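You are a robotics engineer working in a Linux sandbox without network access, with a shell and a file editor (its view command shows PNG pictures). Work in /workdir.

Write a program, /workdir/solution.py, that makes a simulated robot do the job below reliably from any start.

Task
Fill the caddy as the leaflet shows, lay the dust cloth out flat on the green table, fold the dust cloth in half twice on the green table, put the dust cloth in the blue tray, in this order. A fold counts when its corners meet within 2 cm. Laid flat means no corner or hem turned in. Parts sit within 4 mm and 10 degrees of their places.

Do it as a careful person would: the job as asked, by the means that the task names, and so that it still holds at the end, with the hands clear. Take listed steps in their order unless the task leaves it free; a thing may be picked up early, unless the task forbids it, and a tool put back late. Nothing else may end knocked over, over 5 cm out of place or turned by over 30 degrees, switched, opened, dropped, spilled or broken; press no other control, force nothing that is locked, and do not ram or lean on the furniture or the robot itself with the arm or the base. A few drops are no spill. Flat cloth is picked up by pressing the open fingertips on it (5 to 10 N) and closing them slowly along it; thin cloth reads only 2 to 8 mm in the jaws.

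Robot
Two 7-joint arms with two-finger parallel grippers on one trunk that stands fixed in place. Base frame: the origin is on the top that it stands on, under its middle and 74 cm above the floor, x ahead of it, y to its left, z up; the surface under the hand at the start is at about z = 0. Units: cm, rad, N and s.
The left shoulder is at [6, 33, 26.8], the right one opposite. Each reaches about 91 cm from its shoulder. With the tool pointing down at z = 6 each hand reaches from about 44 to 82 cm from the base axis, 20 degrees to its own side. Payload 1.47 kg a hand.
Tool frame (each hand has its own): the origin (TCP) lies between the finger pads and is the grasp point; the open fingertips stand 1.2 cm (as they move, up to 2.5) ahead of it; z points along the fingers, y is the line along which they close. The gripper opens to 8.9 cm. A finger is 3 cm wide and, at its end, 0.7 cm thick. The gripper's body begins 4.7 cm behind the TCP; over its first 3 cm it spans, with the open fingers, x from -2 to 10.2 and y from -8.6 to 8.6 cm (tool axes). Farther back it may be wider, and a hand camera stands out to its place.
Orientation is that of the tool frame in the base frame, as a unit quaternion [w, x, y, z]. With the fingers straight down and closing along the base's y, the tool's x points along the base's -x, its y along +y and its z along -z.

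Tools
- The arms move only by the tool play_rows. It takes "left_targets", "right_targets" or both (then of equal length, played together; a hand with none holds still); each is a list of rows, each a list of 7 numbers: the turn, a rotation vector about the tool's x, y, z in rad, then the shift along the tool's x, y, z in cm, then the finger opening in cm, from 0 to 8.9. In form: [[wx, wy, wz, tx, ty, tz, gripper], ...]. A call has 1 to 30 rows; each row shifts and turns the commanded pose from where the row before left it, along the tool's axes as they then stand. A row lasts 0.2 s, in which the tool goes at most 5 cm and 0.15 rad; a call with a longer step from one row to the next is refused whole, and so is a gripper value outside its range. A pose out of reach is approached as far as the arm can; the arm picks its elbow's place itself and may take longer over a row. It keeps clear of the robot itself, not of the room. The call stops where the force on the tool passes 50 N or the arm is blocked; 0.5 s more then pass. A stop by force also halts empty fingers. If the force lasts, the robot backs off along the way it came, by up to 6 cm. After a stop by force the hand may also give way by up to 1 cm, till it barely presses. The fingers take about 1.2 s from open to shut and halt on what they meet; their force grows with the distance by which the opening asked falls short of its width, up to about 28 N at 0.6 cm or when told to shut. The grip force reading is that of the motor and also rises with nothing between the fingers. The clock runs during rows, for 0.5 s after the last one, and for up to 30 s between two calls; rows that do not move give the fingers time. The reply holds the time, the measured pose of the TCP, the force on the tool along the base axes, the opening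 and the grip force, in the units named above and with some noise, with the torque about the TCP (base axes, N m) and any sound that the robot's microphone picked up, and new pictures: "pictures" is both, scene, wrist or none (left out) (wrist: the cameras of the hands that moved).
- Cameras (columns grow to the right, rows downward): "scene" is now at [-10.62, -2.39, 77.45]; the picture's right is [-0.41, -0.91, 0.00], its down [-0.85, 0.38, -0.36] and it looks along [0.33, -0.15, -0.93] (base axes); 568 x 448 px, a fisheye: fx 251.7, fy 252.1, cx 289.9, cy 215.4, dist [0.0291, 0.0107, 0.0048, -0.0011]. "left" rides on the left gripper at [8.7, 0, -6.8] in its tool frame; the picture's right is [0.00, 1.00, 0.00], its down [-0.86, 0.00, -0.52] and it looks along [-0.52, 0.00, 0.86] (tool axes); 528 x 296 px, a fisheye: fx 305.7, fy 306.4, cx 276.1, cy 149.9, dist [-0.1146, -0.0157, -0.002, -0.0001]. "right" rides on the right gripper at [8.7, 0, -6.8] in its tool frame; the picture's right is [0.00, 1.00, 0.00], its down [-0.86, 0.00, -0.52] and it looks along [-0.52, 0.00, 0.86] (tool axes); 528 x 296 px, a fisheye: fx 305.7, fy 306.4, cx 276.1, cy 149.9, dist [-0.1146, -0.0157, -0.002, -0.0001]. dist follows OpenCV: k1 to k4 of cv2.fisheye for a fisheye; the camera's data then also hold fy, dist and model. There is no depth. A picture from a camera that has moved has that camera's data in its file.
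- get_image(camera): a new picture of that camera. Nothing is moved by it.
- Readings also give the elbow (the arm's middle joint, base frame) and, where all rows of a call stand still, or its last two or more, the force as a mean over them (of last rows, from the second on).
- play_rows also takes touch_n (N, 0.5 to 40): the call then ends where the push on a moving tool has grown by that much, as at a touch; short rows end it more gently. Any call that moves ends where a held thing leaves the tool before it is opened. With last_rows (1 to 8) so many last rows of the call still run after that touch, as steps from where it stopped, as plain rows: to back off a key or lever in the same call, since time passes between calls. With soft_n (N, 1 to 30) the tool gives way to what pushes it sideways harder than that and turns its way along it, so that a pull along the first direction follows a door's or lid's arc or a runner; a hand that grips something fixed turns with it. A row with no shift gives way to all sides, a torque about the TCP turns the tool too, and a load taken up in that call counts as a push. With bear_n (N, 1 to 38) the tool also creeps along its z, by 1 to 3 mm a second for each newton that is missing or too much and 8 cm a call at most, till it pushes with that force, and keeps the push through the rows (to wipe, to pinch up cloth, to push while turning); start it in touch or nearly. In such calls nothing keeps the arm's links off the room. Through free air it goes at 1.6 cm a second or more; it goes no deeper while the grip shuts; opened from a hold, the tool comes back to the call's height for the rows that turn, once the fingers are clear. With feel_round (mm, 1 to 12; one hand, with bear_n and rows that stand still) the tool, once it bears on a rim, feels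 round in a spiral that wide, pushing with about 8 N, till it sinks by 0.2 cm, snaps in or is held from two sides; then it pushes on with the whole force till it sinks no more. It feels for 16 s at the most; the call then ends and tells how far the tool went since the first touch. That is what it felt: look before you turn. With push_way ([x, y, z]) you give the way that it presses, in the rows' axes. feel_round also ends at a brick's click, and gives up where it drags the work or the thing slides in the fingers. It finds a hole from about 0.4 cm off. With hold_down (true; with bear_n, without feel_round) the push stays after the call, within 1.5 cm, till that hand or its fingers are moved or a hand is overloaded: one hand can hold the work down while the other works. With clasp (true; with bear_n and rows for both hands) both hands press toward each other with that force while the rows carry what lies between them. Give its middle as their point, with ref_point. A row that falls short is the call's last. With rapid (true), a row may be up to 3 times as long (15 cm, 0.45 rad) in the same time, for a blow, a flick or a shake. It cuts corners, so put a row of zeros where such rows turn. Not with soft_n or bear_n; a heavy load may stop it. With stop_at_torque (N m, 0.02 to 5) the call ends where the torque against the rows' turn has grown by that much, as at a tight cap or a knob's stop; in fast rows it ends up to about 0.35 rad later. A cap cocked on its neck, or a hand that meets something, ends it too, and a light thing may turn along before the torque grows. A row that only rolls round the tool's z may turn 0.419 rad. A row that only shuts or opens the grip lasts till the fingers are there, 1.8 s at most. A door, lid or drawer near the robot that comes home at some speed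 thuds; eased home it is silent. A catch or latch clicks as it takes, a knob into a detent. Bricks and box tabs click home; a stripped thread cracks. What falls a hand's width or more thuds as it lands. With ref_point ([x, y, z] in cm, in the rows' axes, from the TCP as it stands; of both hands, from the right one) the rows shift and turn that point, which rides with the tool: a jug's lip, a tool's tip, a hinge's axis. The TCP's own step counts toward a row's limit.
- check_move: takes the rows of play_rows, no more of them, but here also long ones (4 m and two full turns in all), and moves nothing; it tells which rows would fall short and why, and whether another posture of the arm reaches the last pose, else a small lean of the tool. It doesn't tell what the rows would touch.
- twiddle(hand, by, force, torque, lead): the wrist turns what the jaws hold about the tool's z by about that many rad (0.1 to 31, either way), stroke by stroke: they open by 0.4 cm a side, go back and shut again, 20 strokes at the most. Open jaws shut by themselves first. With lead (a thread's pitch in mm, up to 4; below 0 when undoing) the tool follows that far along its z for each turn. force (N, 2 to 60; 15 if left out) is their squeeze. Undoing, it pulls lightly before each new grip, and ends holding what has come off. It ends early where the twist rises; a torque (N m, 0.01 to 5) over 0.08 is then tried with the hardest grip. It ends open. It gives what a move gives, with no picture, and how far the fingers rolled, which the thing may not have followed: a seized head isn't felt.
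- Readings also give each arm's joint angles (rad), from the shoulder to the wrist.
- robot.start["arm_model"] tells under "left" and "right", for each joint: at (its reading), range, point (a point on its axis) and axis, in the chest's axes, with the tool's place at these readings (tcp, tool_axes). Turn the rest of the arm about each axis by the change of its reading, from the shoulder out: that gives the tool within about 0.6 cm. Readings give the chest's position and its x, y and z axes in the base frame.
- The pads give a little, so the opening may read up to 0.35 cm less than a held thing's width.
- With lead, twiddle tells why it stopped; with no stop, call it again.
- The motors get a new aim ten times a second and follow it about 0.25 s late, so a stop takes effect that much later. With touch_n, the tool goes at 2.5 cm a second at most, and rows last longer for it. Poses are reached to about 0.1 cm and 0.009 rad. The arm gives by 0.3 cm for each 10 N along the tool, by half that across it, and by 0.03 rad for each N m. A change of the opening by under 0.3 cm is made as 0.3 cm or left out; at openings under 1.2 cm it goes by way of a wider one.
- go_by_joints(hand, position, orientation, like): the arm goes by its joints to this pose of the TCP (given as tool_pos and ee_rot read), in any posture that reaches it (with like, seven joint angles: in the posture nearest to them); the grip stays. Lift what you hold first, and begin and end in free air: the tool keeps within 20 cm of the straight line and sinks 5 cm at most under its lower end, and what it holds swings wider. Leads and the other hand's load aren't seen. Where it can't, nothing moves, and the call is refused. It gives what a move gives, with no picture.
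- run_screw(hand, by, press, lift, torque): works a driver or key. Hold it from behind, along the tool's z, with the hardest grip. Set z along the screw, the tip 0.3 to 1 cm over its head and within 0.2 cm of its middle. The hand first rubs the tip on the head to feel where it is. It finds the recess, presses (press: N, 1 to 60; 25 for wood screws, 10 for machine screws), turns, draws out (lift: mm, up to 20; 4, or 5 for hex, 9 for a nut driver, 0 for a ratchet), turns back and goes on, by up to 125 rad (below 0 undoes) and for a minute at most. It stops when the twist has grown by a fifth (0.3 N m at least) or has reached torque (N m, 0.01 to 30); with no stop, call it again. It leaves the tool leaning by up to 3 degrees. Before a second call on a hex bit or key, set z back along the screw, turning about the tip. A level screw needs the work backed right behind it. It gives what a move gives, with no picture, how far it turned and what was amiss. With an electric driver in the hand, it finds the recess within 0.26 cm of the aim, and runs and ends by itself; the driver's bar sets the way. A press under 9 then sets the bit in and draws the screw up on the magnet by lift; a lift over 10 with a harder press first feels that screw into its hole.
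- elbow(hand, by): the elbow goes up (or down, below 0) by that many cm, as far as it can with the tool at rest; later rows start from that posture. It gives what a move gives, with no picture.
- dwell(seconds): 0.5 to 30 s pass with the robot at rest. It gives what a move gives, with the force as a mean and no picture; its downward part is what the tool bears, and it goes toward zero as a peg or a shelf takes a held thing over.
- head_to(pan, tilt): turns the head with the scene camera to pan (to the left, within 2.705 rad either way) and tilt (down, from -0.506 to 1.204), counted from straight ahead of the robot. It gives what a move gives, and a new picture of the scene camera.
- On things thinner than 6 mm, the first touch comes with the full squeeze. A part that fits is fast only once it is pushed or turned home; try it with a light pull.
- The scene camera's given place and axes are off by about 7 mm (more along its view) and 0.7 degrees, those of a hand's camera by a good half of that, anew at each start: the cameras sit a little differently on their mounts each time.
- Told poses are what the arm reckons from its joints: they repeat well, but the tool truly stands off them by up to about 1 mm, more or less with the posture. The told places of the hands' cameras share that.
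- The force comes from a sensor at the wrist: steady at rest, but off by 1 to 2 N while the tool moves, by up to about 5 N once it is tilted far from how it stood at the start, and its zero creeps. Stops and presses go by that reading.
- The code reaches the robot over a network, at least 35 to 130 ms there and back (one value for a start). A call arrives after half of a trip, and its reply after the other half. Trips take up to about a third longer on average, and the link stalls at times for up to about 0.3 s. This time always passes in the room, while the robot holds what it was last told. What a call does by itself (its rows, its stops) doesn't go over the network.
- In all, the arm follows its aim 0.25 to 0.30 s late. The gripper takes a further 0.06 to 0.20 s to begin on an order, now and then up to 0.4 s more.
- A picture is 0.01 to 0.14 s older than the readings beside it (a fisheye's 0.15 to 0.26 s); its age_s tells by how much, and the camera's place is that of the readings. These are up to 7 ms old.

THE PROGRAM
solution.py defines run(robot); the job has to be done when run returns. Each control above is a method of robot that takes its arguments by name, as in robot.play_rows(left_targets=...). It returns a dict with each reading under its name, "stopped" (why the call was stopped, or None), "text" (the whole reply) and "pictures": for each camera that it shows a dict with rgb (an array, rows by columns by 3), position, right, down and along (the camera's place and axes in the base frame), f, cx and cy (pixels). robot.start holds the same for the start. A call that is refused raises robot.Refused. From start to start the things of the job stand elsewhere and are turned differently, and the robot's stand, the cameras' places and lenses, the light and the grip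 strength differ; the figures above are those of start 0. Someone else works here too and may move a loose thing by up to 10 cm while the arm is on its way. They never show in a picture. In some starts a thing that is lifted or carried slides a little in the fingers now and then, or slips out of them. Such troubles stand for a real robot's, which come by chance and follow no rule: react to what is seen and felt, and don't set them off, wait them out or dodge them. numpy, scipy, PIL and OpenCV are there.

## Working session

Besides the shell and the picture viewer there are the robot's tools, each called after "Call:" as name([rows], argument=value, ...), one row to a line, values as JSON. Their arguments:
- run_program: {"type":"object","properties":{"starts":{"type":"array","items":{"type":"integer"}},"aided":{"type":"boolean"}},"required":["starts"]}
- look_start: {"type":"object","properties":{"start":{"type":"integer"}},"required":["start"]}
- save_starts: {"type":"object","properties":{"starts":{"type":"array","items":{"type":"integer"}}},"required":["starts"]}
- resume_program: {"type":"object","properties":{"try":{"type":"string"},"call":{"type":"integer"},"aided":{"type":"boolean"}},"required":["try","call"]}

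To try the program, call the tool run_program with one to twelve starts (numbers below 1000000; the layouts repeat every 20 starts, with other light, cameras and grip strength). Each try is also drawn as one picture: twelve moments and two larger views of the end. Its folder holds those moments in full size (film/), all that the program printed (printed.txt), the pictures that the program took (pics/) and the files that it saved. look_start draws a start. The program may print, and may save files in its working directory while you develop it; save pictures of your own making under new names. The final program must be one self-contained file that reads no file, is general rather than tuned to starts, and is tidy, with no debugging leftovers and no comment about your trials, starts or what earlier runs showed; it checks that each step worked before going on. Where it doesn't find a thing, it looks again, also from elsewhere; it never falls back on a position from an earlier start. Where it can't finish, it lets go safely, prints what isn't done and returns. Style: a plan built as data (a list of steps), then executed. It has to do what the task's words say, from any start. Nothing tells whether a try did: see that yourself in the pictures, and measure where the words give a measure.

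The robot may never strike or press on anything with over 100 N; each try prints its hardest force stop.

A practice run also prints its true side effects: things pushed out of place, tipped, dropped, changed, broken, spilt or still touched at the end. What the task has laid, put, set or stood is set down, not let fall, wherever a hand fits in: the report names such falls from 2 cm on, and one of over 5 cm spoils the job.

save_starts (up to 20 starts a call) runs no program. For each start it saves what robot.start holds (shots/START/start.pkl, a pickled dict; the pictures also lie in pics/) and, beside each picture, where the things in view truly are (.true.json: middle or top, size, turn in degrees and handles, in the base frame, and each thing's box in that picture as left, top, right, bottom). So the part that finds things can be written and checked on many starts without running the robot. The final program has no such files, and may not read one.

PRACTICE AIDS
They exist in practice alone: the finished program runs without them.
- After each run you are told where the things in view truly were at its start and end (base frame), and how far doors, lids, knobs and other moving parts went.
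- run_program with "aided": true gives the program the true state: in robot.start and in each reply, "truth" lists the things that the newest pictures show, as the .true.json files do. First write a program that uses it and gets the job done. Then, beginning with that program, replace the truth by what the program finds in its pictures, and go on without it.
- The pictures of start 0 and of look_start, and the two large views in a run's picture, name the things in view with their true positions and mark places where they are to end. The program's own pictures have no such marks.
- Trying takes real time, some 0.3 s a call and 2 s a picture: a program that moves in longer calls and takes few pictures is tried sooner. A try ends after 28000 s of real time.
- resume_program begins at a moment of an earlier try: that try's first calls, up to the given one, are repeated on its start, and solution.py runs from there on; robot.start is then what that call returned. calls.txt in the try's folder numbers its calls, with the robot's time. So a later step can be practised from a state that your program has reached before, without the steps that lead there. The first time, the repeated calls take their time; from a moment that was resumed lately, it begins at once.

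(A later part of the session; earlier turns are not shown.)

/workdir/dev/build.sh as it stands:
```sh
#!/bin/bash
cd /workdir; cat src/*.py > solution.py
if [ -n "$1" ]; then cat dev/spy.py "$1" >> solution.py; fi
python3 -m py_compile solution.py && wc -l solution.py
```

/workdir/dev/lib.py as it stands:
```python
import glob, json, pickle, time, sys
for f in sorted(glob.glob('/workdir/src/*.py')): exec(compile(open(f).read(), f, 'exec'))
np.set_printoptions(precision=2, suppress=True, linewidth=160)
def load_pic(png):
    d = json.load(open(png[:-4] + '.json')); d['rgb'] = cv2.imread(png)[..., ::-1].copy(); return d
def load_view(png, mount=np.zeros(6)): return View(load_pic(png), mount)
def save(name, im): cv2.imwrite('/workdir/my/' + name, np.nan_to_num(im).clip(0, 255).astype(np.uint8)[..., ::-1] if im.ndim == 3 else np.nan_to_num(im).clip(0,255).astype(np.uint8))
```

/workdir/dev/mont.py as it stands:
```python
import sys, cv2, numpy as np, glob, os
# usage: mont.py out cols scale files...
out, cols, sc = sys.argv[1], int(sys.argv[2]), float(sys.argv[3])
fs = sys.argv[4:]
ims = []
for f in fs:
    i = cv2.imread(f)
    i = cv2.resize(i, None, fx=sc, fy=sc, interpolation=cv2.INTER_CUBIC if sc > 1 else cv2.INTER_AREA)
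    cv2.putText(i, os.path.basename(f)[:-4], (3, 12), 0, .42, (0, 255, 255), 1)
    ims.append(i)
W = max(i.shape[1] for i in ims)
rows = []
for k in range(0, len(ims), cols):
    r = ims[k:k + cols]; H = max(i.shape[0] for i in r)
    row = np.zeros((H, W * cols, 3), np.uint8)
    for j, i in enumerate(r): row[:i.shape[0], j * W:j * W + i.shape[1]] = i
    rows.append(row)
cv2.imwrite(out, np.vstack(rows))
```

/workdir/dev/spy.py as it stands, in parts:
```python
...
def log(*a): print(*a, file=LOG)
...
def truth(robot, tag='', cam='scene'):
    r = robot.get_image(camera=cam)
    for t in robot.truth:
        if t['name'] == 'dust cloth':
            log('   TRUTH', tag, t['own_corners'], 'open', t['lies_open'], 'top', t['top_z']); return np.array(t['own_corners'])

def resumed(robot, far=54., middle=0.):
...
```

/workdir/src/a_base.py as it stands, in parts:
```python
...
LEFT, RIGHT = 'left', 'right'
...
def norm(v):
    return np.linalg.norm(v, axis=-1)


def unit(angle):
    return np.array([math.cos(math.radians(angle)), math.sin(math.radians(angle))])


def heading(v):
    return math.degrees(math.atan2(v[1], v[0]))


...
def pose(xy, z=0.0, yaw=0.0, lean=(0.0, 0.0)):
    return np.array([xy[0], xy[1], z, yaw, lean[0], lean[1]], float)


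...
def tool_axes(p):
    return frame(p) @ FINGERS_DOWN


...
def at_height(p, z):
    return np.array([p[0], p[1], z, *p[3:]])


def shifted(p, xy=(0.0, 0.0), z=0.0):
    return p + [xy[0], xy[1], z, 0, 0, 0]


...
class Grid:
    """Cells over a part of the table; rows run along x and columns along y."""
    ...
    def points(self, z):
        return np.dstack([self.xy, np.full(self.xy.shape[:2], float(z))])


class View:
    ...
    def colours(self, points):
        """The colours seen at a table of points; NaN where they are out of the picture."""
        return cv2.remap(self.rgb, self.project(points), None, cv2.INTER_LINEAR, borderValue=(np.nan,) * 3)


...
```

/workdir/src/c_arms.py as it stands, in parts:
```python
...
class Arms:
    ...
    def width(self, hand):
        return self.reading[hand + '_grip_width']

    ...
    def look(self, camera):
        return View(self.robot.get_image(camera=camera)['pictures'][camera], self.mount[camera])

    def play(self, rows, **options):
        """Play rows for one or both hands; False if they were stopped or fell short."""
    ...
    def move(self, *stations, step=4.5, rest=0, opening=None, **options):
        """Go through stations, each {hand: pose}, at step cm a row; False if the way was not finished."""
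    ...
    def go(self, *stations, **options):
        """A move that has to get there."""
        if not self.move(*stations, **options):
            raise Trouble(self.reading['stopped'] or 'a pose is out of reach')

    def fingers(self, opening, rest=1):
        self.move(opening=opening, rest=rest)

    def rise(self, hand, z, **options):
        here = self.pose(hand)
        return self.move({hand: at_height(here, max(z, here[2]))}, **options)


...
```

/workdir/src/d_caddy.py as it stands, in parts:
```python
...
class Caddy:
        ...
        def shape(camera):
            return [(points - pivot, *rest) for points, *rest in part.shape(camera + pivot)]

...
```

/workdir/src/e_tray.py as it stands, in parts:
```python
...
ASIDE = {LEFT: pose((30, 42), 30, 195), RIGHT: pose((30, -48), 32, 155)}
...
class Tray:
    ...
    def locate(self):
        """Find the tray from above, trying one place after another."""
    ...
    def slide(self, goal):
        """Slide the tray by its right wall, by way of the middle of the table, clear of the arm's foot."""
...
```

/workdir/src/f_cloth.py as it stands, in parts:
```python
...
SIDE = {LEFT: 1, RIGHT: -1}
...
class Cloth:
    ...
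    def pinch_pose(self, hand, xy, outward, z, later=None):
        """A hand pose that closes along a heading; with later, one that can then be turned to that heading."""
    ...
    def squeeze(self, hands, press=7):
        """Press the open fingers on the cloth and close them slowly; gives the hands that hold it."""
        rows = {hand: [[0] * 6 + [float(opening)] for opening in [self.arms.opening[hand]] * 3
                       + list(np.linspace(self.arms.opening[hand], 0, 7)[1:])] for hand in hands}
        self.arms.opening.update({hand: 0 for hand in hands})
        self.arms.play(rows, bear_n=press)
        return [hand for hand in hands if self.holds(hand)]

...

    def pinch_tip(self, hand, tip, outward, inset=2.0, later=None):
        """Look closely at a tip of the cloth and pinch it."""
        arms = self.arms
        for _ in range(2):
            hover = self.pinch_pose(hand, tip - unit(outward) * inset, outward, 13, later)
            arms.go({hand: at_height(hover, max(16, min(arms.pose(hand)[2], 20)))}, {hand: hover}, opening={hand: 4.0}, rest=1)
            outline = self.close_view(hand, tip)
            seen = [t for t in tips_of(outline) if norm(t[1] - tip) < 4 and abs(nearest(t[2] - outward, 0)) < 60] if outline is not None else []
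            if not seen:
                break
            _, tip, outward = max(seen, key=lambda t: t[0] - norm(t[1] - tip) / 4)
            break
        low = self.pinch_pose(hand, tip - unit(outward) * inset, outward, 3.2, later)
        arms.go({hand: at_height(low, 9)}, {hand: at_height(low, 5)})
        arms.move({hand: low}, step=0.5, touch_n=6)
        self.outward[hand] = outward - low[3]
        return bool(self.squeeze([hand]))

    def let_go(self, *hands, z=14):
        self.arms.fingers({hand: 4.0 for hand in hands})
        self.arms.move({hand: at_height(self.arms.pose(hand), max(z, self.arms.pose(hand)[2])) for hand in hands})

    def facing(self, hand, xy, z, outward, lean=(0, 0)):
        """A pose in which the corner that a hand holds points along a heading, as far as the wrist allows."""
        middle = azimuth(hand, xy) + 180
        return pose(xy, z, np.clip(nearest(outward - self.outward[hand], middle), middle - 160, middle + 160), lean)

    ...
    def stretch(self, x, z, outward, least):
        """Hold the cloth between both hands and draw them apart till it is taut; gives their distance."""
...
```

```bash
cd /workdir && cat runs/017_start3/log.txt | cut -c1-230 | tail -26; ls runs/017_start3/pics | tail -12; cd runs/017_start3/pics; python3 /workdir/dev/mont.py /workdir/my/a.png 3 0.9 $(ls *.png | tail -6)
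```

```text
9 slide>rise t174 l[33.0,30.3,11.9,180.2,0.3,-0.3] F[-0.3,0.0,0.1] w3.0 e[-5,36,55] 
10 slide>locate>rise t175 l[32.9,30.3,20.0,180.3,0.3,-0.3] F[-0.1,0.0,0.3] w3.0 e[-9,36,52] 
11 slide>locate t177 l[28.1,42.0,38.0,180.0,21.8,0.1] F[0.1,-0.3,0.6] w3.0 e[-19,36,43] 
12 slide>locate>look PIC left
13  t179 l[30.1,41.9,30.0,195.2,0.1,0.0] F[-0.3,-0.1,-0.1] w3.0 e[-12,34,51] r[30.0,-48.1,32.0,155.0,0.4,0.0] F[0.1,0.1,-0.2] w4.0 e[-11,-40,50] 
14 truth PIC scene
   TRUTH before [[19.1, -19.5, 0.1], [49.7, -20.2, 0.1], [44.5, 24.3, 0.1], [22.3, 20.2, 0.1]] open 0.85 top 2.5
15 overview>look PIC scene
[(np.float64(0.5902046846487404), array([45.42, 24.68]), 67.00287817905094), (np.float64(0.26394444265091843), array([ 50.7 , -19.26]), -47.416607707673016)]
16 pinch_tip t182 l[44.5,22.8,13.0,156.9,-0.0,-0.2] F[-0.4,-0.2,-0.1] w4.0 e[9,33,56] 
17 pinch_tip>close_view>look PIC left
18 pinch_tip t183 l[44.0,22.3,5.0,154.0,-0.4,0.3] F[-0.5,-0.4,-0.2] w4.0 e[14,31,55] 
19 pinch_tip t185 l[44.0,22.2,3.2,154.5,0.2,-0.2] F[-0.4,-0.4,0.1] w4.0 e[15,30,55] 
20 pinch_tip>squeeze t189 l[44.2,22.2,2.6,154.2,0.5,0.0] F[-1.2,-0.9,6.2] w0.12 e[16,30,55] 
   = pinch_tip left True
21 pinch_tip t192 r[49.2,-17.7,12.8,222.7,-0.0,-0.3] F[0.1,0.1,0.2] w4.0 e[13,-29,55] 
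22 pinch_tip>close_view>look PIC right
23 pinch_tip t193 r[48.8,-17.6,5.0,232.0,-0.2,0.2] F[0.1,0.3,0.1] w4.0 e[16,-25,54] 
24 pinch_tip t195 r[49.0,-17.4,3.2,232.0,-0.2,0.2] F[0.4,-0.1,0.3] w4.0 e[18,-24,53] 
25 pinch_tip>squeeze t199 r[49.1,-17.3,2.6,231.8,0.2,0.2] F[-0.7,1.4,5.4] w0.24 e[18,-24,53] 
   = pinch_tip right True
26 truth PIC scene
   TRUTH pinched [[20.8, -20.5, 0.1], [48.8, -18.0, 0.1], [43.9, 22.5, 0.1], [24.1, 20.8, 0.1]] open 0.84 top 3.2
27 stretch t202 l[40.0,18.1,34.6,135.1,-0.4,0.3] F[-0.2,-0.3,0.0] w0.0 e[1,35,56] r[40.0,-18.2,34.6,225.0,0.0,-0.1] F[0.5,-0.1,-0.2] w0.24 e[3,-40,56]  the held thing left the tool; the command
28 truth PIC scene
   TRUTH trouble [[44.9, -27.4, 9.0], [40.0, -19.1, 31.4], [44.5, 2.2, 2.5], [42.1, 1.3, 0.1]] open 0.18 top 33.5
110_scene.json
110_scene.png
111_scene.json
111_scene.png
113_left.json
113_left.png
119_right.json
119_right.png
123_scene.json
123_scene.png
125_scene.json
125_scene.png
```

View /workdir/my/a.png

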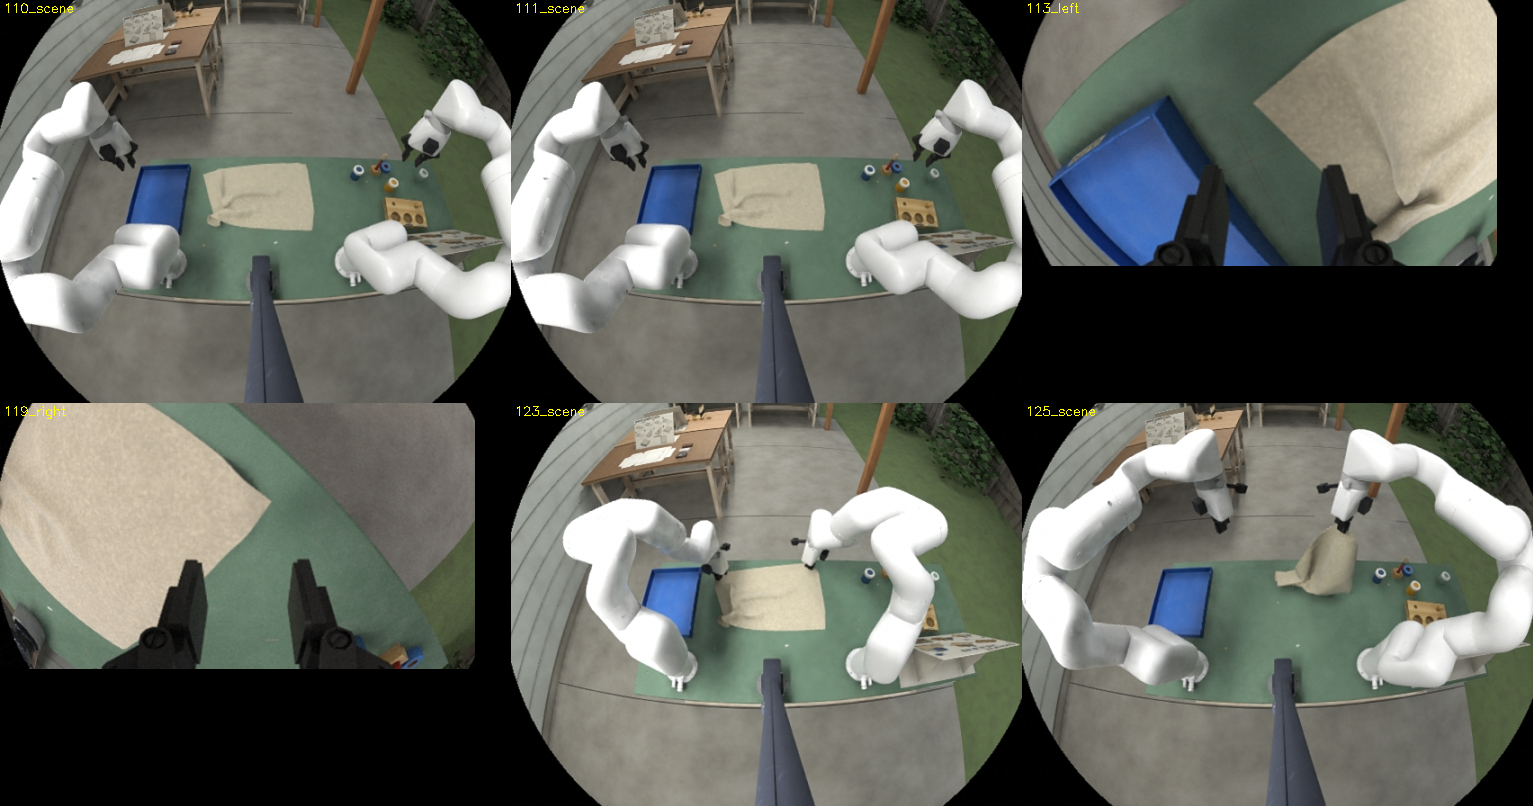

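```bash
cd /workdir && cat > dev/tail_d.py <<'E'
def corners(robot):
    robot.get_image(camera='scene')
    return np.array([t for t in robot.truth if t['name'] == 'dust cloth'][0]['own_corners'])
def run(robot):
    robot, arms, tray, c = resumed(robot)
    R = open('res.txt', 'w', buffering=1)
    try:
        tray.where = pose((33, 37), 0, 90); tray.locate(); tray.slide(pose((33, 42), 0, 90)); arms.go(ASIDE)
        k = 0
        for inset, opening, press in ((2.6,4,7),(3.3,4,7),(4,4,7),(2.6,3,7),(3.3,5,7),(4,6,7),(2,4,7),(3.3,4,5)):
            for hand, i in ((RIGHT, 0), (LEFT, 2), (RIGHT, 1)):
                C = corners(robot)
                a, b = {0: (1, 1), 1: (0, 2), 2: (1, 1)}[i]
                out = {0: heading(C[0] - C[1]) + 45, 1: heading(C[1] - C[0]) - 45, 2: 62}[i]
                low = c.pinch_pose(hand, C[i, :2] - unit(out) * inset, out, 3.2)
                arms.go({hand: at_height(low, 12)}, {hand: at_height(low, 5)}, opening={hand: opening})
                arms.move({hand: low}, step=0.5, touch_n=6)
                t0 = arms.reading['t']; c.squeeze([hand], press); w0 = arms.width(hand); t1 = arms.reading['t']
                D = corners(robot); p = arms.pose(hand)
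                ok = arms.move({hand: shifted(low, unit(out) * 0, 5)}, step=2); w1 = arms.width(hand)
                E = corners(robot); q = arms.pose(hand)
                arms.move({hand: shifted(low, unit(out) * 0, 0)}, step=2)
                c.let_go(hand, z=12)
                F = corners(robot)
                loc = lambda v: np.array([v[:2] @ unit(out), v[:2] @ unit(out + 90), v[2]]).round(1)
                print(inset, opening, press, 'c', i, 'dt %.1f' % (t1 - t0), 'w', w0, w1, ok, 'tip', loc(D[i] - p[:3]), 'lifted', loc(E[i] - q[:3]), 'after', loc(F[i] - C[i]), 'opp', loc((F - C)[(i + 2) % 4]), file=R)
        print('ok')
    except Trouble as e: print('TROUBLE', e); truth(robot, 'trouble')
E
dev/build.sh dev/tail_d.py
```

```text
1135 solution.py
```

Call:
resume_program(try="runs/016_start3", call=71, aided=true)

```text
start 3: the program ran to its end; ended at 551 s after 277 calls; force stops 0; side effects: none; picture: runs/018_start3/film.png
truly, at the start (base frame, cm): touch-up caddy middle [24.1, -62.4, 2.7], turned 83.0 degrees; green paint sample middle [42.5, -78.0, 3.0], turned 52.0 degrees; blue paint sample middle [43.0, -42.0, 3.0], turned -106.0 degrees; yellow paint sample middle [36.9, -57.7, 3.0], turned -135.0 degrees; small tape roll middle [47.8, -59.2, 1.2], turned -169.0 degrees; round sash brush middle [46.0, -53.0, 6.9], turned 90.0 degrees; dust cloth middle [29.3, -24.2, 2.4], its own corners [[40.2, -14.4, 0.5], [27.5, -13.0, 0.1], [23.5, -18.0, 0.1], [27.0, -32.5, 0.5]], 22% lying open; green table top [24.0, -20.0, 0.0], turned 90.0 degrees; blue tray top [23.3, 9.7, 0.4], turned 94.0 degrees; leaflet middle [5.2, -69.0, 13.3], turned 90.0 degrees; blue tray middle [23.3, 9.7, 1.8], turned 94.0 degrees
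truly, at the end (base frame, cm): touch-up caddy middle [24.1, -62.4, 2.7], turned 83.0 degrees; green paint sample middle [42.5, -78.0, 3.0], turned 52.0 degrees; blue paint sample middle [43.0, -42.0, 3.0], turned -106.0 degrees; yellow paint sample middle [36.9, -57.7, 3.0], turned -135.0 degrees; small tape roll middle [47.8, -59.2, 1.2], turned -169.0 degrees; round sash brush middle [46.0, -53.0, 6.9], turned 90.0 degrees; dust cloth middle [40.3, -5.1, 0.2], its own corners [[26.5, -27.9, 0.1], [47.8, -17.0, 0.1], [54.7, 17.2, 0.1], [24.3, 15.7, 1.4]], 92% lying open; green table top [24.0, -20.0, 0.0], turned 90.0 degrees; blue tray top [32.6, 42.0, 0.4], turned 90.0 degrees; blue tray middle [32.6, 42.0, 1.8], turned 90.0 degrees
ok
```

```bash
cd /workdir; cat runs/018_start3/res.txt
```

```text
2.6 4 7 c 0 dt 4.9 w 0.0 0.0 True tip [ 0.4  0.1 -2.5] lifted [ 2.9 -0.3 -7.8] after [ 0.4 -0.3  0. ] opp [-0.1  0.1  0. ]
2.6 4 7 c 2 dt 9.1 w 0.0 0.0 True tip [ 0.4 -0.1 -2.5] lifted [ 3.6 -0.3 -7.8] after [ 1.  -0.2  0. ] opp [ 0.1 -0.2  0. ]
2.6 4 7 c 1 dt 4.3 w 0.24 0.24 True tip [ 0.7  0.1 -2.6] lifted [ 0.7  0.  -3.4] after [0.8 0.1 0. ] opp [2.7 0.4 1.1]
3.3 4 7 c 0 dt 4.4 w 0.0 0.0 True tip [ 0.8  0.  -2.5] lifted [ 2.8 -0.2 -7.8] after [-0.4 -0.2  0. ] opp [0. 0. 0.]
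3.3 4 7 c 2 dt 4.1 w 0.0 0.0 True tip [ 0.7  0.1 -2.5] lifted [ 3.8 -0.4 -7.8] after [ 0.4 -0.3  0. ] opp [ 0.2 -0.2  0. ]
3.3 4 7 c 1 dt 4.3 w 0.2 0.2 True tip [ 1.5  0.1 -2.5] lifted [ 0.9 -0.3 -3.8] after [0.7 0.4 0. ] opp [-1.9 -1.2  1.8]
4 4 7 c 0 dt 4.1 w 0.0 0.0 True tip [ 1.6  0.  -2.5] lifted [ 3.8 -0.2 -7.9] after [-0.1 -0.2  0. ] opp [0. 0. 0.]
4 4 7 c 2 dt 4.3 w 0.12 0.08 True tip [ 1.7  0.  -2.5] lifted [ 2.6  0.7 -3.5] after [ 0.5 -0.7  0. ] opp [ 0.5 -0.2  0. ]
4 4 7 c 1 dt 3.8 w 0.24 0.24 True tip [ 2.3  0.  -2.2] lifted [ 2.2 -0.5 -4. ] after [ 0.6 -1.   0.2] opp [-3.1 -3.6 -2. ]
2.6 3 7 c 0 dt 3.3 w 0.0 0.0 True tip [ 0.7  0.1 -2.5] lifted [ 2.7  0.1 -7.8] after [ 0.3 -0.   0. ] opp [0.2 0.3 0. ]
2.6 3 7 c 2 dt 3.2 w 0.0 0.0 True tip [ 1.1  0.1 -2.5] lifted [ 3.2 -0.2 -7.8] after [ 0.6 -0.   0. ] opp [ 0.5 -0.1  0. ]
2.6 3 7 c 1 dt 4.7 w 0.24 0.24 True tip [ 1.5  0.9 -2.5] lifted [ 1.6  1.4 -2.7] after [2.1 0.8 0.2] opp [ 1.  -0.4 -0.1]
3.3 5 7 c 0 dt 4.7 w 0.24 0.24 True tip [ 0.7  0.  -2.6] lifted [ 0.1  0.  -2.8] after [-0.5 -1.2  0. ] opp [3.3 1.1 0. ]
3.3 5 7 c 2 dt 4.5 w 0.2 0.2 True tip [ 0.8  0.1 -2.5] lifted [ 1.9  1.2 -3. ] after [0.6 0.2 0. ] opp [-1.9  0.4  0. ]
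3.3 5 7 c 1 dt 5.5 w 0.24 0.24 True tip [ 0.9  0.  -2.6] lifted [ 0.6 -0.  -3.6] after [-1.2  0.4 -0.3] opp [ 1.9 -1.3  0. ]
4 6 7 c 0 dt 8.4 w 0.24 0.24 True tip [ 1.3 -0.2 -2.5] lifted [ 0.6 -1.2 -4.3] after [-0.2 -1.8  0. ] opp [2.1 0.6 0. ]
4 6 7 c 2 dt 9.3 w 0.28 0.28 True tip [ 0.9  0.3 -2.6] lifted [ 0.1  0.4 -2.9] after [-2.6 -0.6  0. ] opp [-0.4 -0.2  0.2]
4 6 7 c 1 dt 8.7 w 0.2 0.2 True tip [ 1.3  0.1 -2.7] lifted [-0.8  0.8 -7.8] after [-3.9  1.2  0. ] opp [ 0.8 -1.1  0. ]
2 4 7 c 0 dt 8.7 w 0.64 0.2 True tip [-0.   0.4 -2.6] lifted [ 0.   0.6 -2.9] after [ 1.1 -0.  -0.6] opp [0.7 0.8 0. ]
2 4 7 c 2 dt 8.4 w 0.4 0.24 True tip [ 0.   1.1 -2.5] lifted [ 0.   1.1 -2.6] after [ 1.8 -0.8  0. ] opp [ 1.7 -0.1  0. ]
2 4 7 c 1 dt 4.1 w 0.12 0.12 True tip [ 0.5  0.2 -2.7] lifted [-0.7  0.7 -7.7] after [-2.8  0.7  0. ] opp [0. 0. 0.]
3.3 4 5 c 0 dt 4.4 w 0.0 0.0 True tip [ 2.1  0.1 -2.5] lifted [ 3.  -0.3 -8. ] after [-1.  -1.3  0. ] opp [0. 0. 0.]
3.3 4 5 c 2 dt 8.5 w 0.0 0.0 True tip [ 4.3 -0.5 -2.2] lifted [ 6.3 -0.2 -7.7] after [ 3. -0.  0.] opp [-0.2 -0.5  0. ]
3.3 4 5 c 1 dt 4.1 w 0.0 0.0 True tip [ 2.  -0.1 -2.5] lifted [ 3.  -0.1 -7.9] after [-0.4 -0.1  0. ] opp [0.1 0.  0. ]
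```

```bash
cd /workdir
python3 - <<'E'
s=open('/workdir/src/f_cloth.py').read()
s=s.replace("def pinch_tip(self, hand, tip, outward, inset=2.0, later=None):","def pinch_tip(self, hand, tip, outward, inset=3.6, later=None, opening=5.6):")
s=s.replace("opening={hand: 4.0}, rest=1)\n            outline","opening={hand: opening}, rest=1)\n            outline")
s=s.replace("self.arms.fingers({hand: 4.0 for hand in hands})","self.arms.fingers({hand: 5.6 for hand in hands})")
open('/workdir/src/f_cloth.py','w').write(s)
E
dev/build.sh dev/tail_c.py
```

```text
1126 solution.py
```

Call:
resume_program(try="runs/016_start3", call=71, aided=true)

```text
start 3: the program ran to its end; ended at 221 s after 39 calls; force stops 0; side effects: none; picture: runs/019_start3/film.png
truly, at the start (base frame, cm): touch-up caddy middle [24.1, -62.4, 2.7], turned 83.0 degrees; green paint sample middle [42.5, -78.0, 3.0], turned 52.0 degrees; blue paint sample middle [43.0, -42.0, 3.0], turned -106.0 degrees; yellow paint sample middle [36.9, -57.7, 3.0], turned -135.0 degrees; small tape roll middle [47.8, -59.2, 1.2], turned -169.0 degrees; round sash brush middle [46.0, -53.0, 6.9], turned 90.0 degrees; dust cloth middle [29.3, -24.2, 2.4], its own corners [[40.2, -14.4, 0.5], [27.5, -13.0, 0.1], [23.5, -18.0, 0.1], [27.0, -32.5, 0.5]], 22% lying open; green table top [24.0, -20.0, 0.0], turned 90.0 degrees; blue tray top [23.3, 9.7, 0.4], turned 94.0 degrees; leaflet middle [5.2, -69.0, 13.3], turned 90.0 degrees; blue tray middle [23.3, 9.7, 1.8], turned 94.0 degrees
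truly, at the end (base frame, cm): touch-up caddy middle [24.1, -62.4, 2.7], turned 83.0 degrees; green paint sample middle [42.5, -78.0, 3.0], turned 52.0 degrees; blue paint sample middle [43.0, -42.0, 3.0], turned -106.0 degrees; yellow paint sample middle [36.9, -57.7, 3.0], turned -135.0 degrees; small tape roll middle [47.8, -59.2, 1.2], turned -169.0 degrees; round sash brush middle [46.0, -53.0, 6.9], turned 90.0 degrees; dust cloth middle [38.2, 0.8, 0.1], its own corners [[22.6, -20.9, 0.1], [52.5, -20.6, 0.1], [51.1, 17.6, 0.1], [23.8, 23.5, 1.3]], 98% lying open; green table top [24.0, -20.0, 0.0], turned 90.0 degrees; blue tray top [32.7, 42.0, 0.4], turned 90.0 degrees; blue tray middle [32.7, 42.0, 1.8], turned 90.0 degrees; leaflet middle [5.2, -69.0, 13.3], turned 90.0 degrees
ok
```

```bash
cd /workdir && cat > dev/last.sh <<'E'
#!/bin/bash
# last.sh run nlines npics cols scale
d=$(ls -d /workdir/runs/$1* | tail -1)
tail -${2:-30} $d/log.txt | sed -e 's/ e\[[-0-9,]*\]//g' -e 's/np.float64//g' | cut -c1-200
[ -n "$3" ] && cd $d/pics && python3 /workdir/dev/mont.py /workdir/my/a.png ${4:-3} ${5:-0.9} $(ls *${6}*.png | tail -$3)
E
chmod +x dev/last.sh; dev/last.sh 019 30 6
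```

```text
19 pinch_tip t184 l[43.2,20.9,3.2,154.7,0.1,-0.2] F[-0.4,-0.4,0.1] w5.6 
20 pinch_tip>squeeze t189 l[43.4,20.8,2.6,154.6,0.3,-0.1] F[-0.3,0.1,6.1] w0.24 
   = pinch_tip left True
21 pinch_tip t192 r[48.1,-16.5,12.9,223.1,-0.2,0.3] F[0.3,0.2,0.2] w5.6 
22 pinch_tip>close_view>look PIC right
23 pinch_tip t194 r[47.8,-16.1,5.0,231.2,-0.2,-0.4] F[0.3,-0.3,-0.2] w5.6 
24 pinch_tip t195 r[47.7,-15.9,3.1,231.2,0.2,0.2] F[0.1,-0.1,0.1] w5.6 
25 pinch_tip>squeeze t200 r[48.0,-15.8,2.6,231.3,0.7,0.3] F[-0.1,0.7,5.7] w0.24 
   = pinch_tip right True
26 truth PIC scene
   TRUTH pinched [[20.9, -20.1, 0.1], [48.5, -17.1, 0.0], [43.4, 21.7, 0.0], [24.7, 20.9, 0.1]] open 0.82 top 3.5
27 stretch t203 l[40.1,18.1,34.6,135.2,-0.6,-0.1] F[-0.5,-0.4,-0.2] w0.24 r[40.0,-17.9,34.7,224.7,-0.3,-0.2] F[-0.1,0.3,-0.3] w0.24 
28 stretch t204 l[40.0,18.6,34.7,135.2,-0.6,-0.2] F[-0.4,-2.8,-0.2] w0.24 r[40.0,-18.4,34.7,224.7,-0.4,-0.0] F[0.1,2.4,-0.2] w0.24  the force on the tool changed by as much 
   = stretch 36.990086509766364
29 truth PIC scene
   TRUTH stretch [[36.3, -21.6, 7.7], [40.0, -19.3, 31.2], [39.8, 18.9, 31.8], [37.5, 22.7, 8.1]] open 0.19 top 33.5
30  t208 l[17.0,18.1,34.8,134.9,-14.8,0.0] F[-1.0,-0.6,-0.4] w0.24 r[17.1,-18.2,35.0,225.1,-15.1,-0.3] F[0.2,0.2,-0.3] w0.24 
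31 truth PIC scene
   TRUTH hang [[12.8, -22.1, 8.6], [16.3, -19.1, 31.6], [16.1, 18.4, 32.0], [13.5, 22.4, 9.0]] open 0.2 top 34.4
32  t210 l[28.0,18.0,24.0,135.2,-0.0,0.3] F[-0.5,-0.6,-0.1] w0.24 r[28.0,-18.0,24.0,225.2,-0.2,-0.2] F[0.0,0.4,-0.1] w0.24 
33 truth PIC scene
   TRUTH mid [[21.0, -21.9, 0.1], [28.1, -18.9, 20.5], [27.8, 18.3, 21.1], [21.1, 21.6, 0.3]] open 0.3 top 22.8
34  t214 l[50.1,17.9,3.0,134.7,0.2,-0.2] F[-0.6,-0.4,0.0] w0.24 r[50.0,-17.9,3.1,225.1,0.1,0.3] F[-0.2,-0.4,-0.2] w0.24 
35 truth PIC scene
   TRUTH laid [[22.4, -20.8, 0.1], [50.4, -19.0, 0.1], [49.8, 18.2, 0.1], [23.8, 23.5, 1.3]] open 0.93 top 3.0
36 let_go>fingers t216 l[50.0,17.9,3.0,134.7,0.2,-0.2] F[-0.6,-0.4,0.1] w5.6 r[50.0,-17.8,3.1,225.1,0.1,0.3] F[-0.0,-0.3,-0.0] w5.6 
37 let_go t218 l[50.0,17.9,13.9,134.7,0.2,-0.2] F[-0.6,-0.1,-0.1] w5.6 r[50.0,-17.8,14.0,225.0,0.3,0.2] F[0.4,-0.2,-0.1] w5.6 
38  t221 l[30.1,41.9,30.2,195.1,-0.1,0.1] F[-0.6,-0.3,0.2] w5.6 r[30.0,-48.0,32.1,154.9,-0.0,-0.1] F[0.4,-0.1,0.2] w5.6 
39 truth PIC scene
   TRUTH free [[22.6, -20.9, 0.1], [52.5, -20.6, 0.1], [51.1, 17.6, 0.1], [23.8, 23.5, 1.3]] open 0.98 top 1.9
```

View /workdir/my/a.png

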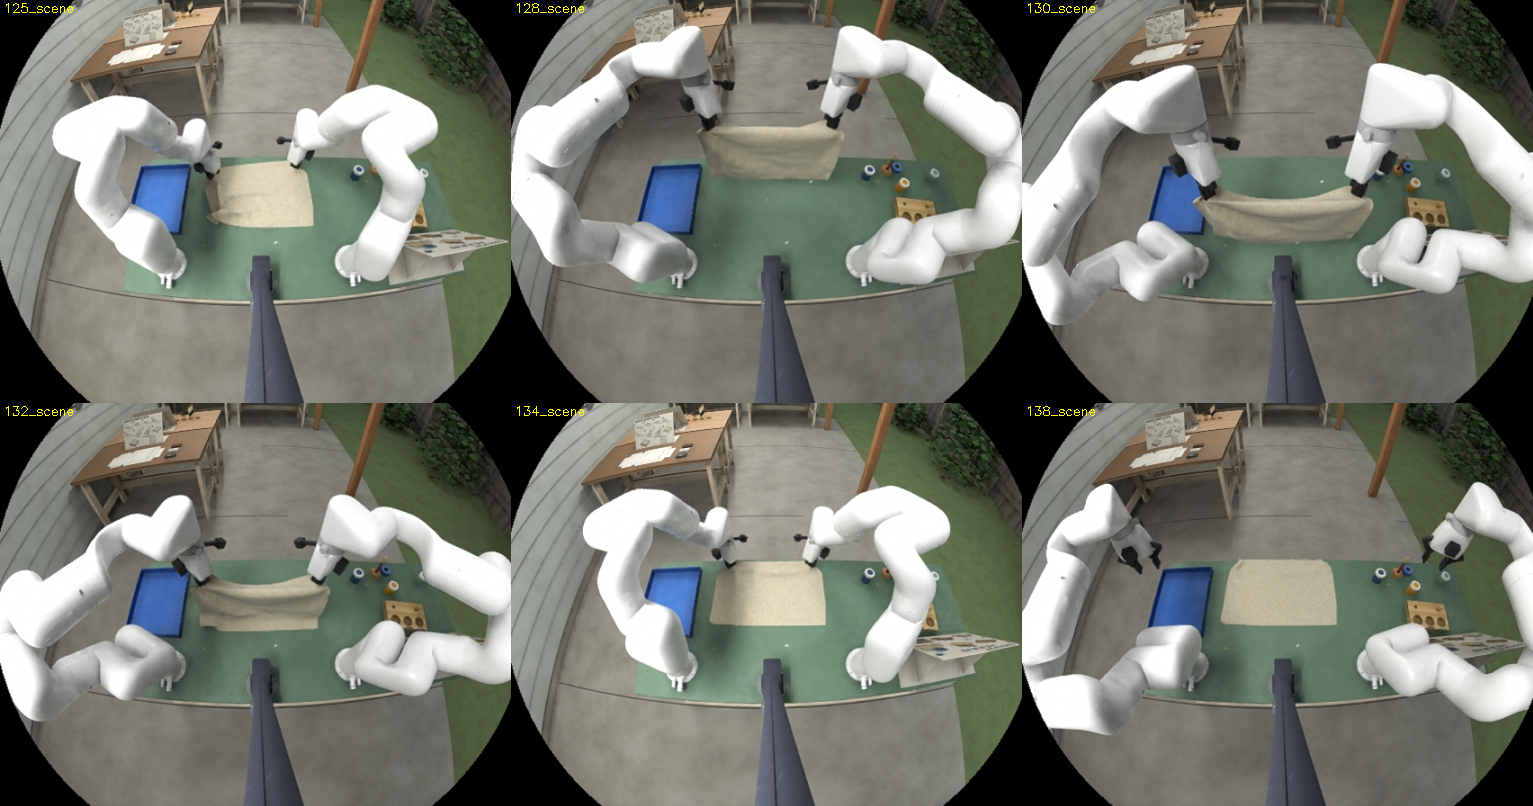

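```bash
cd /workdir && cat > dev/top.py <<'E'
# top.py out x0 x1 y0 y1 cell files... : top-down maps (x up, y left)
exec(open('/workdir/dev/lib.py').read())
out=sys.argv[1]; x0,x1,y0,y1,cell=map(float,sys.argv[2:7]); ims=[]
for f in sys.argv[7:]:
    g=Grid(x0,x1,y0,y1,cell); im=np.nan_to_num(load_view(f).colours(g.points(0.2)))[::-1,::-1].clip(0,255).astype(np.uint8).copy()
    cv2.putText(im,f.split('/')[-1][:-4]+' '+f.split('/')[-3][:11],(3,12),0,.42,(255,255,0),1); ims.append(im)
n=max(1,1560//ims[0].shape[1])
while len(ims)%n and len(ims)>n: ims.append(ims[0]*0)
save(out,np.vstack([np.hstack(ims[i:i+n]) for i in range(0,len(ims),n)]))
E
python3 dev/top.py a.png 15 58 -30 30 0.08 runs/019_start3/pics/138_scene.png runs/019_start3/pics/134_scene.png
```

```text
(no output)
```

View /workdir/my/a.png

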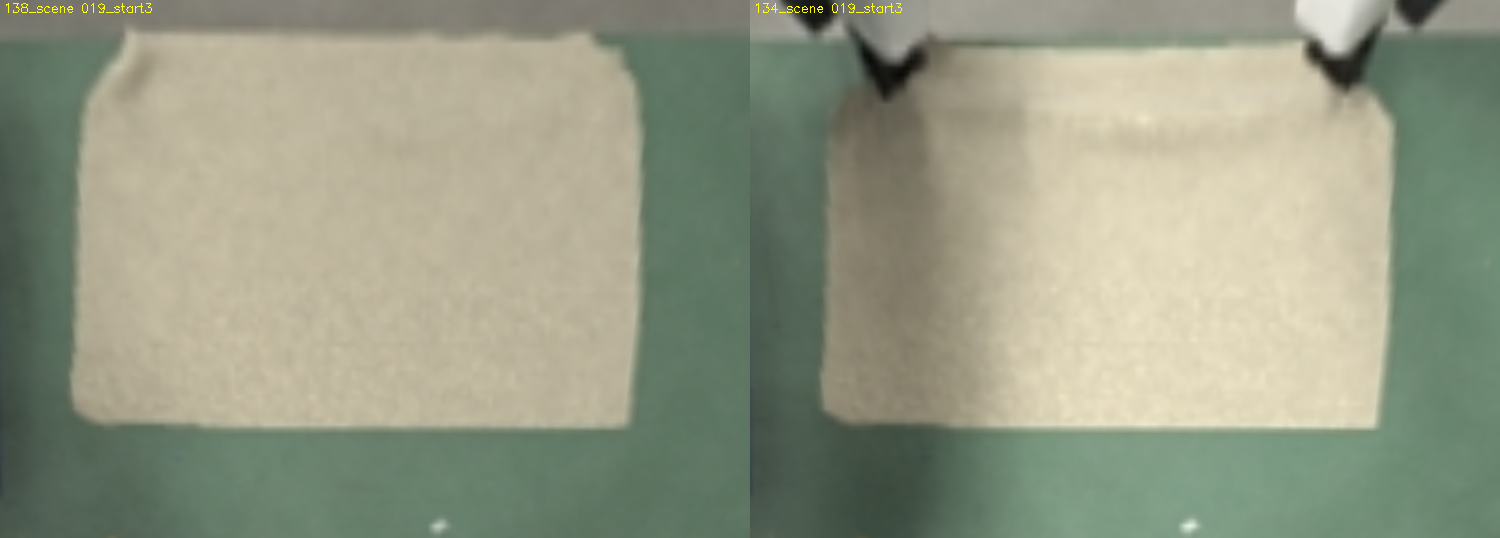

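```bash
cd /workdir
cat > dev/tail_e.py <<'E'
def corners(robot):
    robot.get_image(camera='scene')
    t = [t for t in robot.truth if t['name'] == 'dust cloth'][0]
    return np.array(t['own_corners']), t
def sides(C): return np.array([norm(C[i] - C[j]) for i, j in ((0,1),(2,3),(1,2),(0,3),(0,2),(1,3))]).round(1)
def reverse_pinch(c, hands, width, press, shift):
    rows = {}
    for h in hands:
        p = c.arms.pose(h); way = tool_axes(p).T @ np.append(unit(p[3] + c.outward[h]), 0)
        n = 7
        rows[h] = [[0] * 6 + [0.0]] * 2 + [[0, 0, 0, *(way * shift / n).tolist(), width * (i + 1) / n] for i in range(n)]
        c.arms.opening[h] = width
    c.arms.play(rows, **({'bear_n': press} if press else {}))
def run(robot):
    robot, arms, tray, c = resumed(robot)
    R = open('res.txt', 'w', buffering=1)
    both = lambda x, z, s, o, lean=(0, 0): {h: c.facing(h, (x, c.middle + SIDE[h] * s / 2), z, SIDE[h] * o, lean) for h in SIDE}
    for h in SIDE: c.outward[h] = SIDE[h] * 45 - arms.pose(h)[3]
    span = 37
    try:
        for k, variant in enumerate('ABCDAB'):
            if k:
                C, _ = corners(robot)
                for h, i in ((LEFT, 2), (RIGHT, 1)):
                    low = c.pinch_pose(h, C[i, :2] - unit(SIDE[h] * 45) * 3.6, SIDE[h] * 45, 3.2); c.outward[h] = SIDE[h] * 45 - low[3]
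                    arms.go({h: at_height(low, 12)}, {h: low}, opening={h: 5.6})
                held = c.squeeze([LEFT, RIGHT]); print('   held', held, arms.width(LEFT), arms.width(RIGHT), file=R)
                span = c.stretch(34, 20, 45, 34)
                arms.go(both(28, 24, span - 1, 45), step=2)
            if variant in 'AD':
                arms.go(both(45, 7, span - 1, 45), both(48, 5.2, span - 0.6, 45), step=2); arms.go(both(46.8, 2.9, span - 3, 45), step=1)
                C, _ = corners(robot)
                reverse_pinch(c, SIDE, 6.5, 3 if variant == 'A' else 0, 4.2)
            if variant == 'B':
                arms.go(both(44, 7, span - 1, 45, (30, 0)), both(45.5, 5.2, span - 0.6, 45, (30, 0)), step=2); arms.go(both(45.5, 3.0, span - 1.5, 45, (30, 0)), step=1)
                C, _ = corners(robot)
                arms.move({h: shifted(arms.pose(h), unit(SIDE[h] * 45) * 3, 1.5) for h in SIDE}, step=0.5, opening={h: 6 for h in SIDE})
            if variant == 'C':
                arms.go(both(45, 8, span - 1, 45), both(48, 6, span - 0.6, 45), step=2)
                C, _ = corners(robot)
                arms.move({h: shifted(arms.pose(h), unit(SIDE[h] * 45) * 4, 0) for h in SIDE}, step=1, opening={h: 8 for h in SIDE})
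            tips = [(C[i] - arms.pose(h)[:3]).round(1) for h, i in ((LEFT, 2), (RIGHT, 1))]
            arms.go({h: at_height(arms.pose(h), 14) for h in SIDE}); arms.go({h: shifted(arms.pose(h), (0, SIDE[h] * 15), 5) for h in SIDE})
            C, t = corners(robot); print(variant, sides(C), C.tolist(), t['lies_open'], t['top_z'], robot.n, file=R)
        print('ok')
    except Trouble as e: print('TROUBLE', e); truth(robot, 'trouble')
E
dev/build.sh dev/tail_e.py; sed -n '100,108p' runs/019_start3/calls.txt
```

```text
1153 solution.py
100 204.6 s get_image
101 207.7 s play_rows
102 207.8 s get_image
103 210.3 s play_rows
104 210.4 s get_image
105 214.5 s play_rows
106 214.6 s get_image
107 216.3 s play_rows
108 217.6 s play_rows
```

Call:
resume_program(try="runs/019_start3", call=103, aided=true)

```text
start 3: the program ran to its end; ended at 235 s after 13 calls; force stops 0; side effects: kit cloth is still touched; picture: runs/020_start3/film.png
truly, at the start (base frame, cm): touch-up caddy middle [24.1, -62.4, 2.7], turned 83.0 degrees; green paint sample middle [42.5, -78.0, 3.0], turned 52.0 degrees; blue paint sample middle [43.0, -42.0, 3.0], turned -106.0 degrees; yellow paint sample middle [36.9, -57.7, 3.0], turned -135.0 degrees; small tape roll middle [47.8, -59.2, 1.2], turned -169.0 degrees; round sash brush middle [46.0, -53.0, 6.9], turned 90.0 degrees; dust cloth middle [29.3, -24.2, 2.4], its own corners [[40.2, -14.4, 0.5], [27.5, -13.0, 0.1], [23.5, -18.0, 0.1], [27.0, -32.5, 0.5]], 22% lying open; green table top [24.0, -20.0, 0.0], turned 90.0 degrees; blue tray top [23.3, 9.7, 0.4], turned 94.0 degrees; leaflet middle [5.2, -69.0, 13.3], turned 90.0 degrees; blue tray middle [23.3, 9.7, 1.8], turned 94.0 degrees
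truly, at the end (base frame, cm): touch-up caddy middle [24.1, -62.4, 2.7], turned 83.0 degrees; blue paint sample middle [43.0, -42.0, 3.0], turned -106.0 degrees; yellow paint sample middle [36.9, -57.7, 3.0], turned -135.0 degrees; small tape roll middle [47.8, -59.2, 1.2], turned -169.0 degrees; round sash brush middle [46.0, -53.0, 6.9], turned 90.0 degrees; dust cloth middle [38.6, -1.7, 1.0], its own corners [[24.2, -23.8, 0.1], [48.5, -18.9, 5.4], [52.0, 16.8, 0.1], [23.3, 20.2, 1.3]], 91% lying open; green table top [24.0, -20.0, 0.0], turned 90.0 degrees; blue tray top [32.7, 42.0, 0.4], turned 90.0 degrees; blue tray middle [32.7, 42.0, 1.8], turned 90.0 degrees
TROUBLE stopped in row 3 (left hand): the held thing left the tool; the commanded pose is now the measured one
```

```bash
cd /workdir; cat runs/020_start3/res.txt; grep -A1 reverse_pinch runs/020_start3/log.txt | cut -c1-220; ls runs/020_start3/pics/*.png | tail -18 | xargs -n1 basename | tr '\n' ' '
```

```text
A [29.2 27.1 39.2 44.  47.8 52.4] [[21.2, -21.1, 0.1], [50.4, -21.1, 0.1], [48.5, 18.1, 0.1], [21.9, 22.9, 1.3]] 0.97 1.9 7
   held ['right'] 0.0 0.76
4 reverse_pinch t218 l[49.8,19.9,2.8,135.0,-0.2,0.2] F[-0.4,-0.4,0.0] w6.48 e[20,29,53] r[49.7,-20.0,2.7,225.2,-0.0,-0.0] F[0.2,0.1,0.1] w6.48 e[18,-25,53] 
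5  t219 l[49.6,19.9,14.0,135.0,-0.1,0.1] F[-0.5,-0.3,0.0] w6.48 e[13,31,56] r[49.7,-20.0,14.0,225.2,0.1,0.0] F[0.3,0.0,0.1] w6.48 e[13,-30,56] 
136_scene.png 140_scene.png 141_scene.png 147_scene.png 
```

```bash
cd /workdir && dev/last.sh 020 30; python3 dev/top.py a.png 15 58 -30 30 0.12 runs/020_start3/pics/{136,140,147}_scene.png
```

```text
1  t214 l[48.0,18.2,5.2,135.2,0.2,-0.2] F[-0.7,-0.8,-0.1] w0.24 r[48.0,-18.1,5.3,225.0,-0.0,0.4] F[0.0,0.2,0.0] w0.24 
2  t215 l[46.8,16.9,3.0,135.1,0.2,-0.1] F[-0.5,-0.1,0.5] w0.24 r[46.8,-17.0,2.9,225.0,0.2,-0.2] F[0.6,-0.4,0.0] w0.24 
3 corners PIC scene
4 reverse_pinch t218 l[49.8,19.9,2.8,135.0,-0.2,0.2] F[-0.4,-0.4,0.0] w6.48 r[49.7,-20.0,2.7,225.2,-0.0,-0.0] F[0.2,0.1,0.1] w6.48 
5  t219 l[49.6,19.9,14.0,135.0,-0.1,0.1] F[-0.5,-0.3,0.0] w6.48 r[49.7,-20.0,14.0,225.2,0.1,0.0] F[0.3,0.0,0.1] w6.48 
6  t221 l[49.7,34.9,19.0,134.9,-0.1,0.0] F[-0.6,-0.4,0.2] w6.48 r[49.7,-35.0,19.1,225.2,0.2,-0.2] F[0.2,-0.3,-0.1] w6.48 
7 corners PIC scene
8 corners PIC scene
9  t223 l[46.0,15.6,3.1,134.9,-0.2,0.2] F[-0.4,-0.3,0.2] w5.56 
10  t225 r[47.7,-18.6,3.1,225.2,-0.0,0.1] F[0.2,-0.1,0.0] w5.56 
11 squeeze t234 l[46.2,15.4,2.6,135.0,0.3,0.1] F[-0.5,-1.6,6.4] w0.0 r[48.0,-18.4,2.6,225.0,0.3,0.5] F[-0.0,1.4,6.5] w0.76 
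12 stretch t235 l[46.0,15.6,8.8,134.8,0.0,0.4] F[-0.4,-0.2,0.0] w0.0 r[47.8,-18.6,8.8,225.2,0.2,-0.2] F[0.2,0.0,-0.4] w0.36  the held thing left the tool; the command
13 truth PIC scene
   TRUTH trouble [[24.2, -23.8, 0.1], [48.5, -18.9, 5.4], [52.0, 16.8, 0.1], [23.3, 20.2, 1.3]] open 0.91 top 8.6
```

View /workdir/my/a.png

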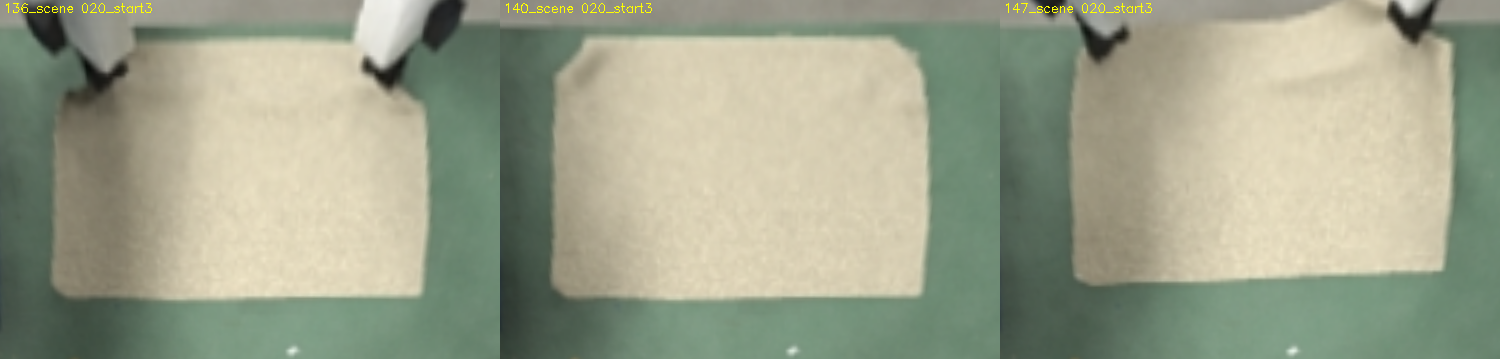

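```bash
cd /workdir && cat > dev/tail_f.py <<'E'
def run(robot):
    robot, arms, tray, c = resumed(robot)
    arms.fingers({LEFT: 8.9, RIGHT: 8.9})
    for h, xy, yaws in ((LEFT, (50, 20), (135, 225, 300)), (RIGHT, (50, -21), (225, 135)), (LEFT, (23, 22), (180, 270))):
        for yaw in yaws:
            p = pose(np.array(xy) - unit(yaw) * 4, 5.5, yaw)
            arms.go({h: at_height(arms.pose(h), 10)}, {h: at_height(p, 10)}, {h: p}, rest=1); arms.look(h)
        arms.rise(h, 20)
E
dev/build.sh dev/tail_f.py
```

```text
1115 solution.py
```

Call:
resume_program(try="runs/020_start3", call=110)

```text
start 3: the program ran to its end; ended at 252 s after 18 calls; force stops 0; side effects: none; picture: runs/021_start3/film.png
truly, at the start (base frame, cm): touch-up caddy middle [24.1, -62.4, 2.7], turned 83.0 degrees; green paint sample middle [42.5, -78.0, 3.0], turned 52.0 degrees; blue paint sample middle [43.0, -42.0, 3.0], turned -106.0 degrees; yellow paint sample middle [36.9, -57.7, 3.0], turned -135.0 degrees; small tape roll middle [47.8, -59.2, 1.2], turned -169.0 degrees; round sash brush middle [46.0, -53.0, 6.9], turned 90.0 degrees; dust cloth middle [29.3, -24.2, 2.4], its own corners [[40.2, -14.4, 0.5], [27.5, -13.0, 0.1], [23.5, -18.0, 0.1], [27.0, -32.5, 0.5]], 22% lying open; green table top [24.0, -20.0, 0.0], turned 90.0 degrees; blue tray top [23.3, 9.7, 0.4], turned 94.0 degrees; leaflet middle [5.2, -69.0, 13.3], turned 90.0 degrees; blue tray middle [23.3, 9.7, 1.8], turned 94.0 degrees
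truly, at the end (base frame, cm): touch-up caddy middle [24.1, -62.4, 2.7], turned 83.0 degrees; blue paint sample middle [43.0, -42.0, 3.0], turned -106.0 degrees; yellow paint sample middle [36.9, -57.7, 3.0], turned -135.0 degrees; small tape roll middle [47.8, -59.2, 1.2], turned -169.0 degrees; round sash brush middle [46.0, -53.0, 6.9], turned 90.0 degrees; dust cloth middle [36.5, 0.6, 0.1], its own corners [[21.2, -21.1, 0.1], [50.4, -21.1, 0.1], [48.5, 18.1, 0.1], [21.9, 22.9, 1.3]], 97% lying open; green table top [24.0, -20.0, 0.0], turned 90.0 degrees; blue tray middle [32.7, 42.0, 1.8], turned 90.0 degrees
```

```bash
cd /workdir && dev/last.sh 021 1 7 3 1
```

```text
18 rise t252 l[23.0,26.0,20.0,270.0,-0.0,0.2] F[-0.4,-0.5,0.3] w8.88 
```

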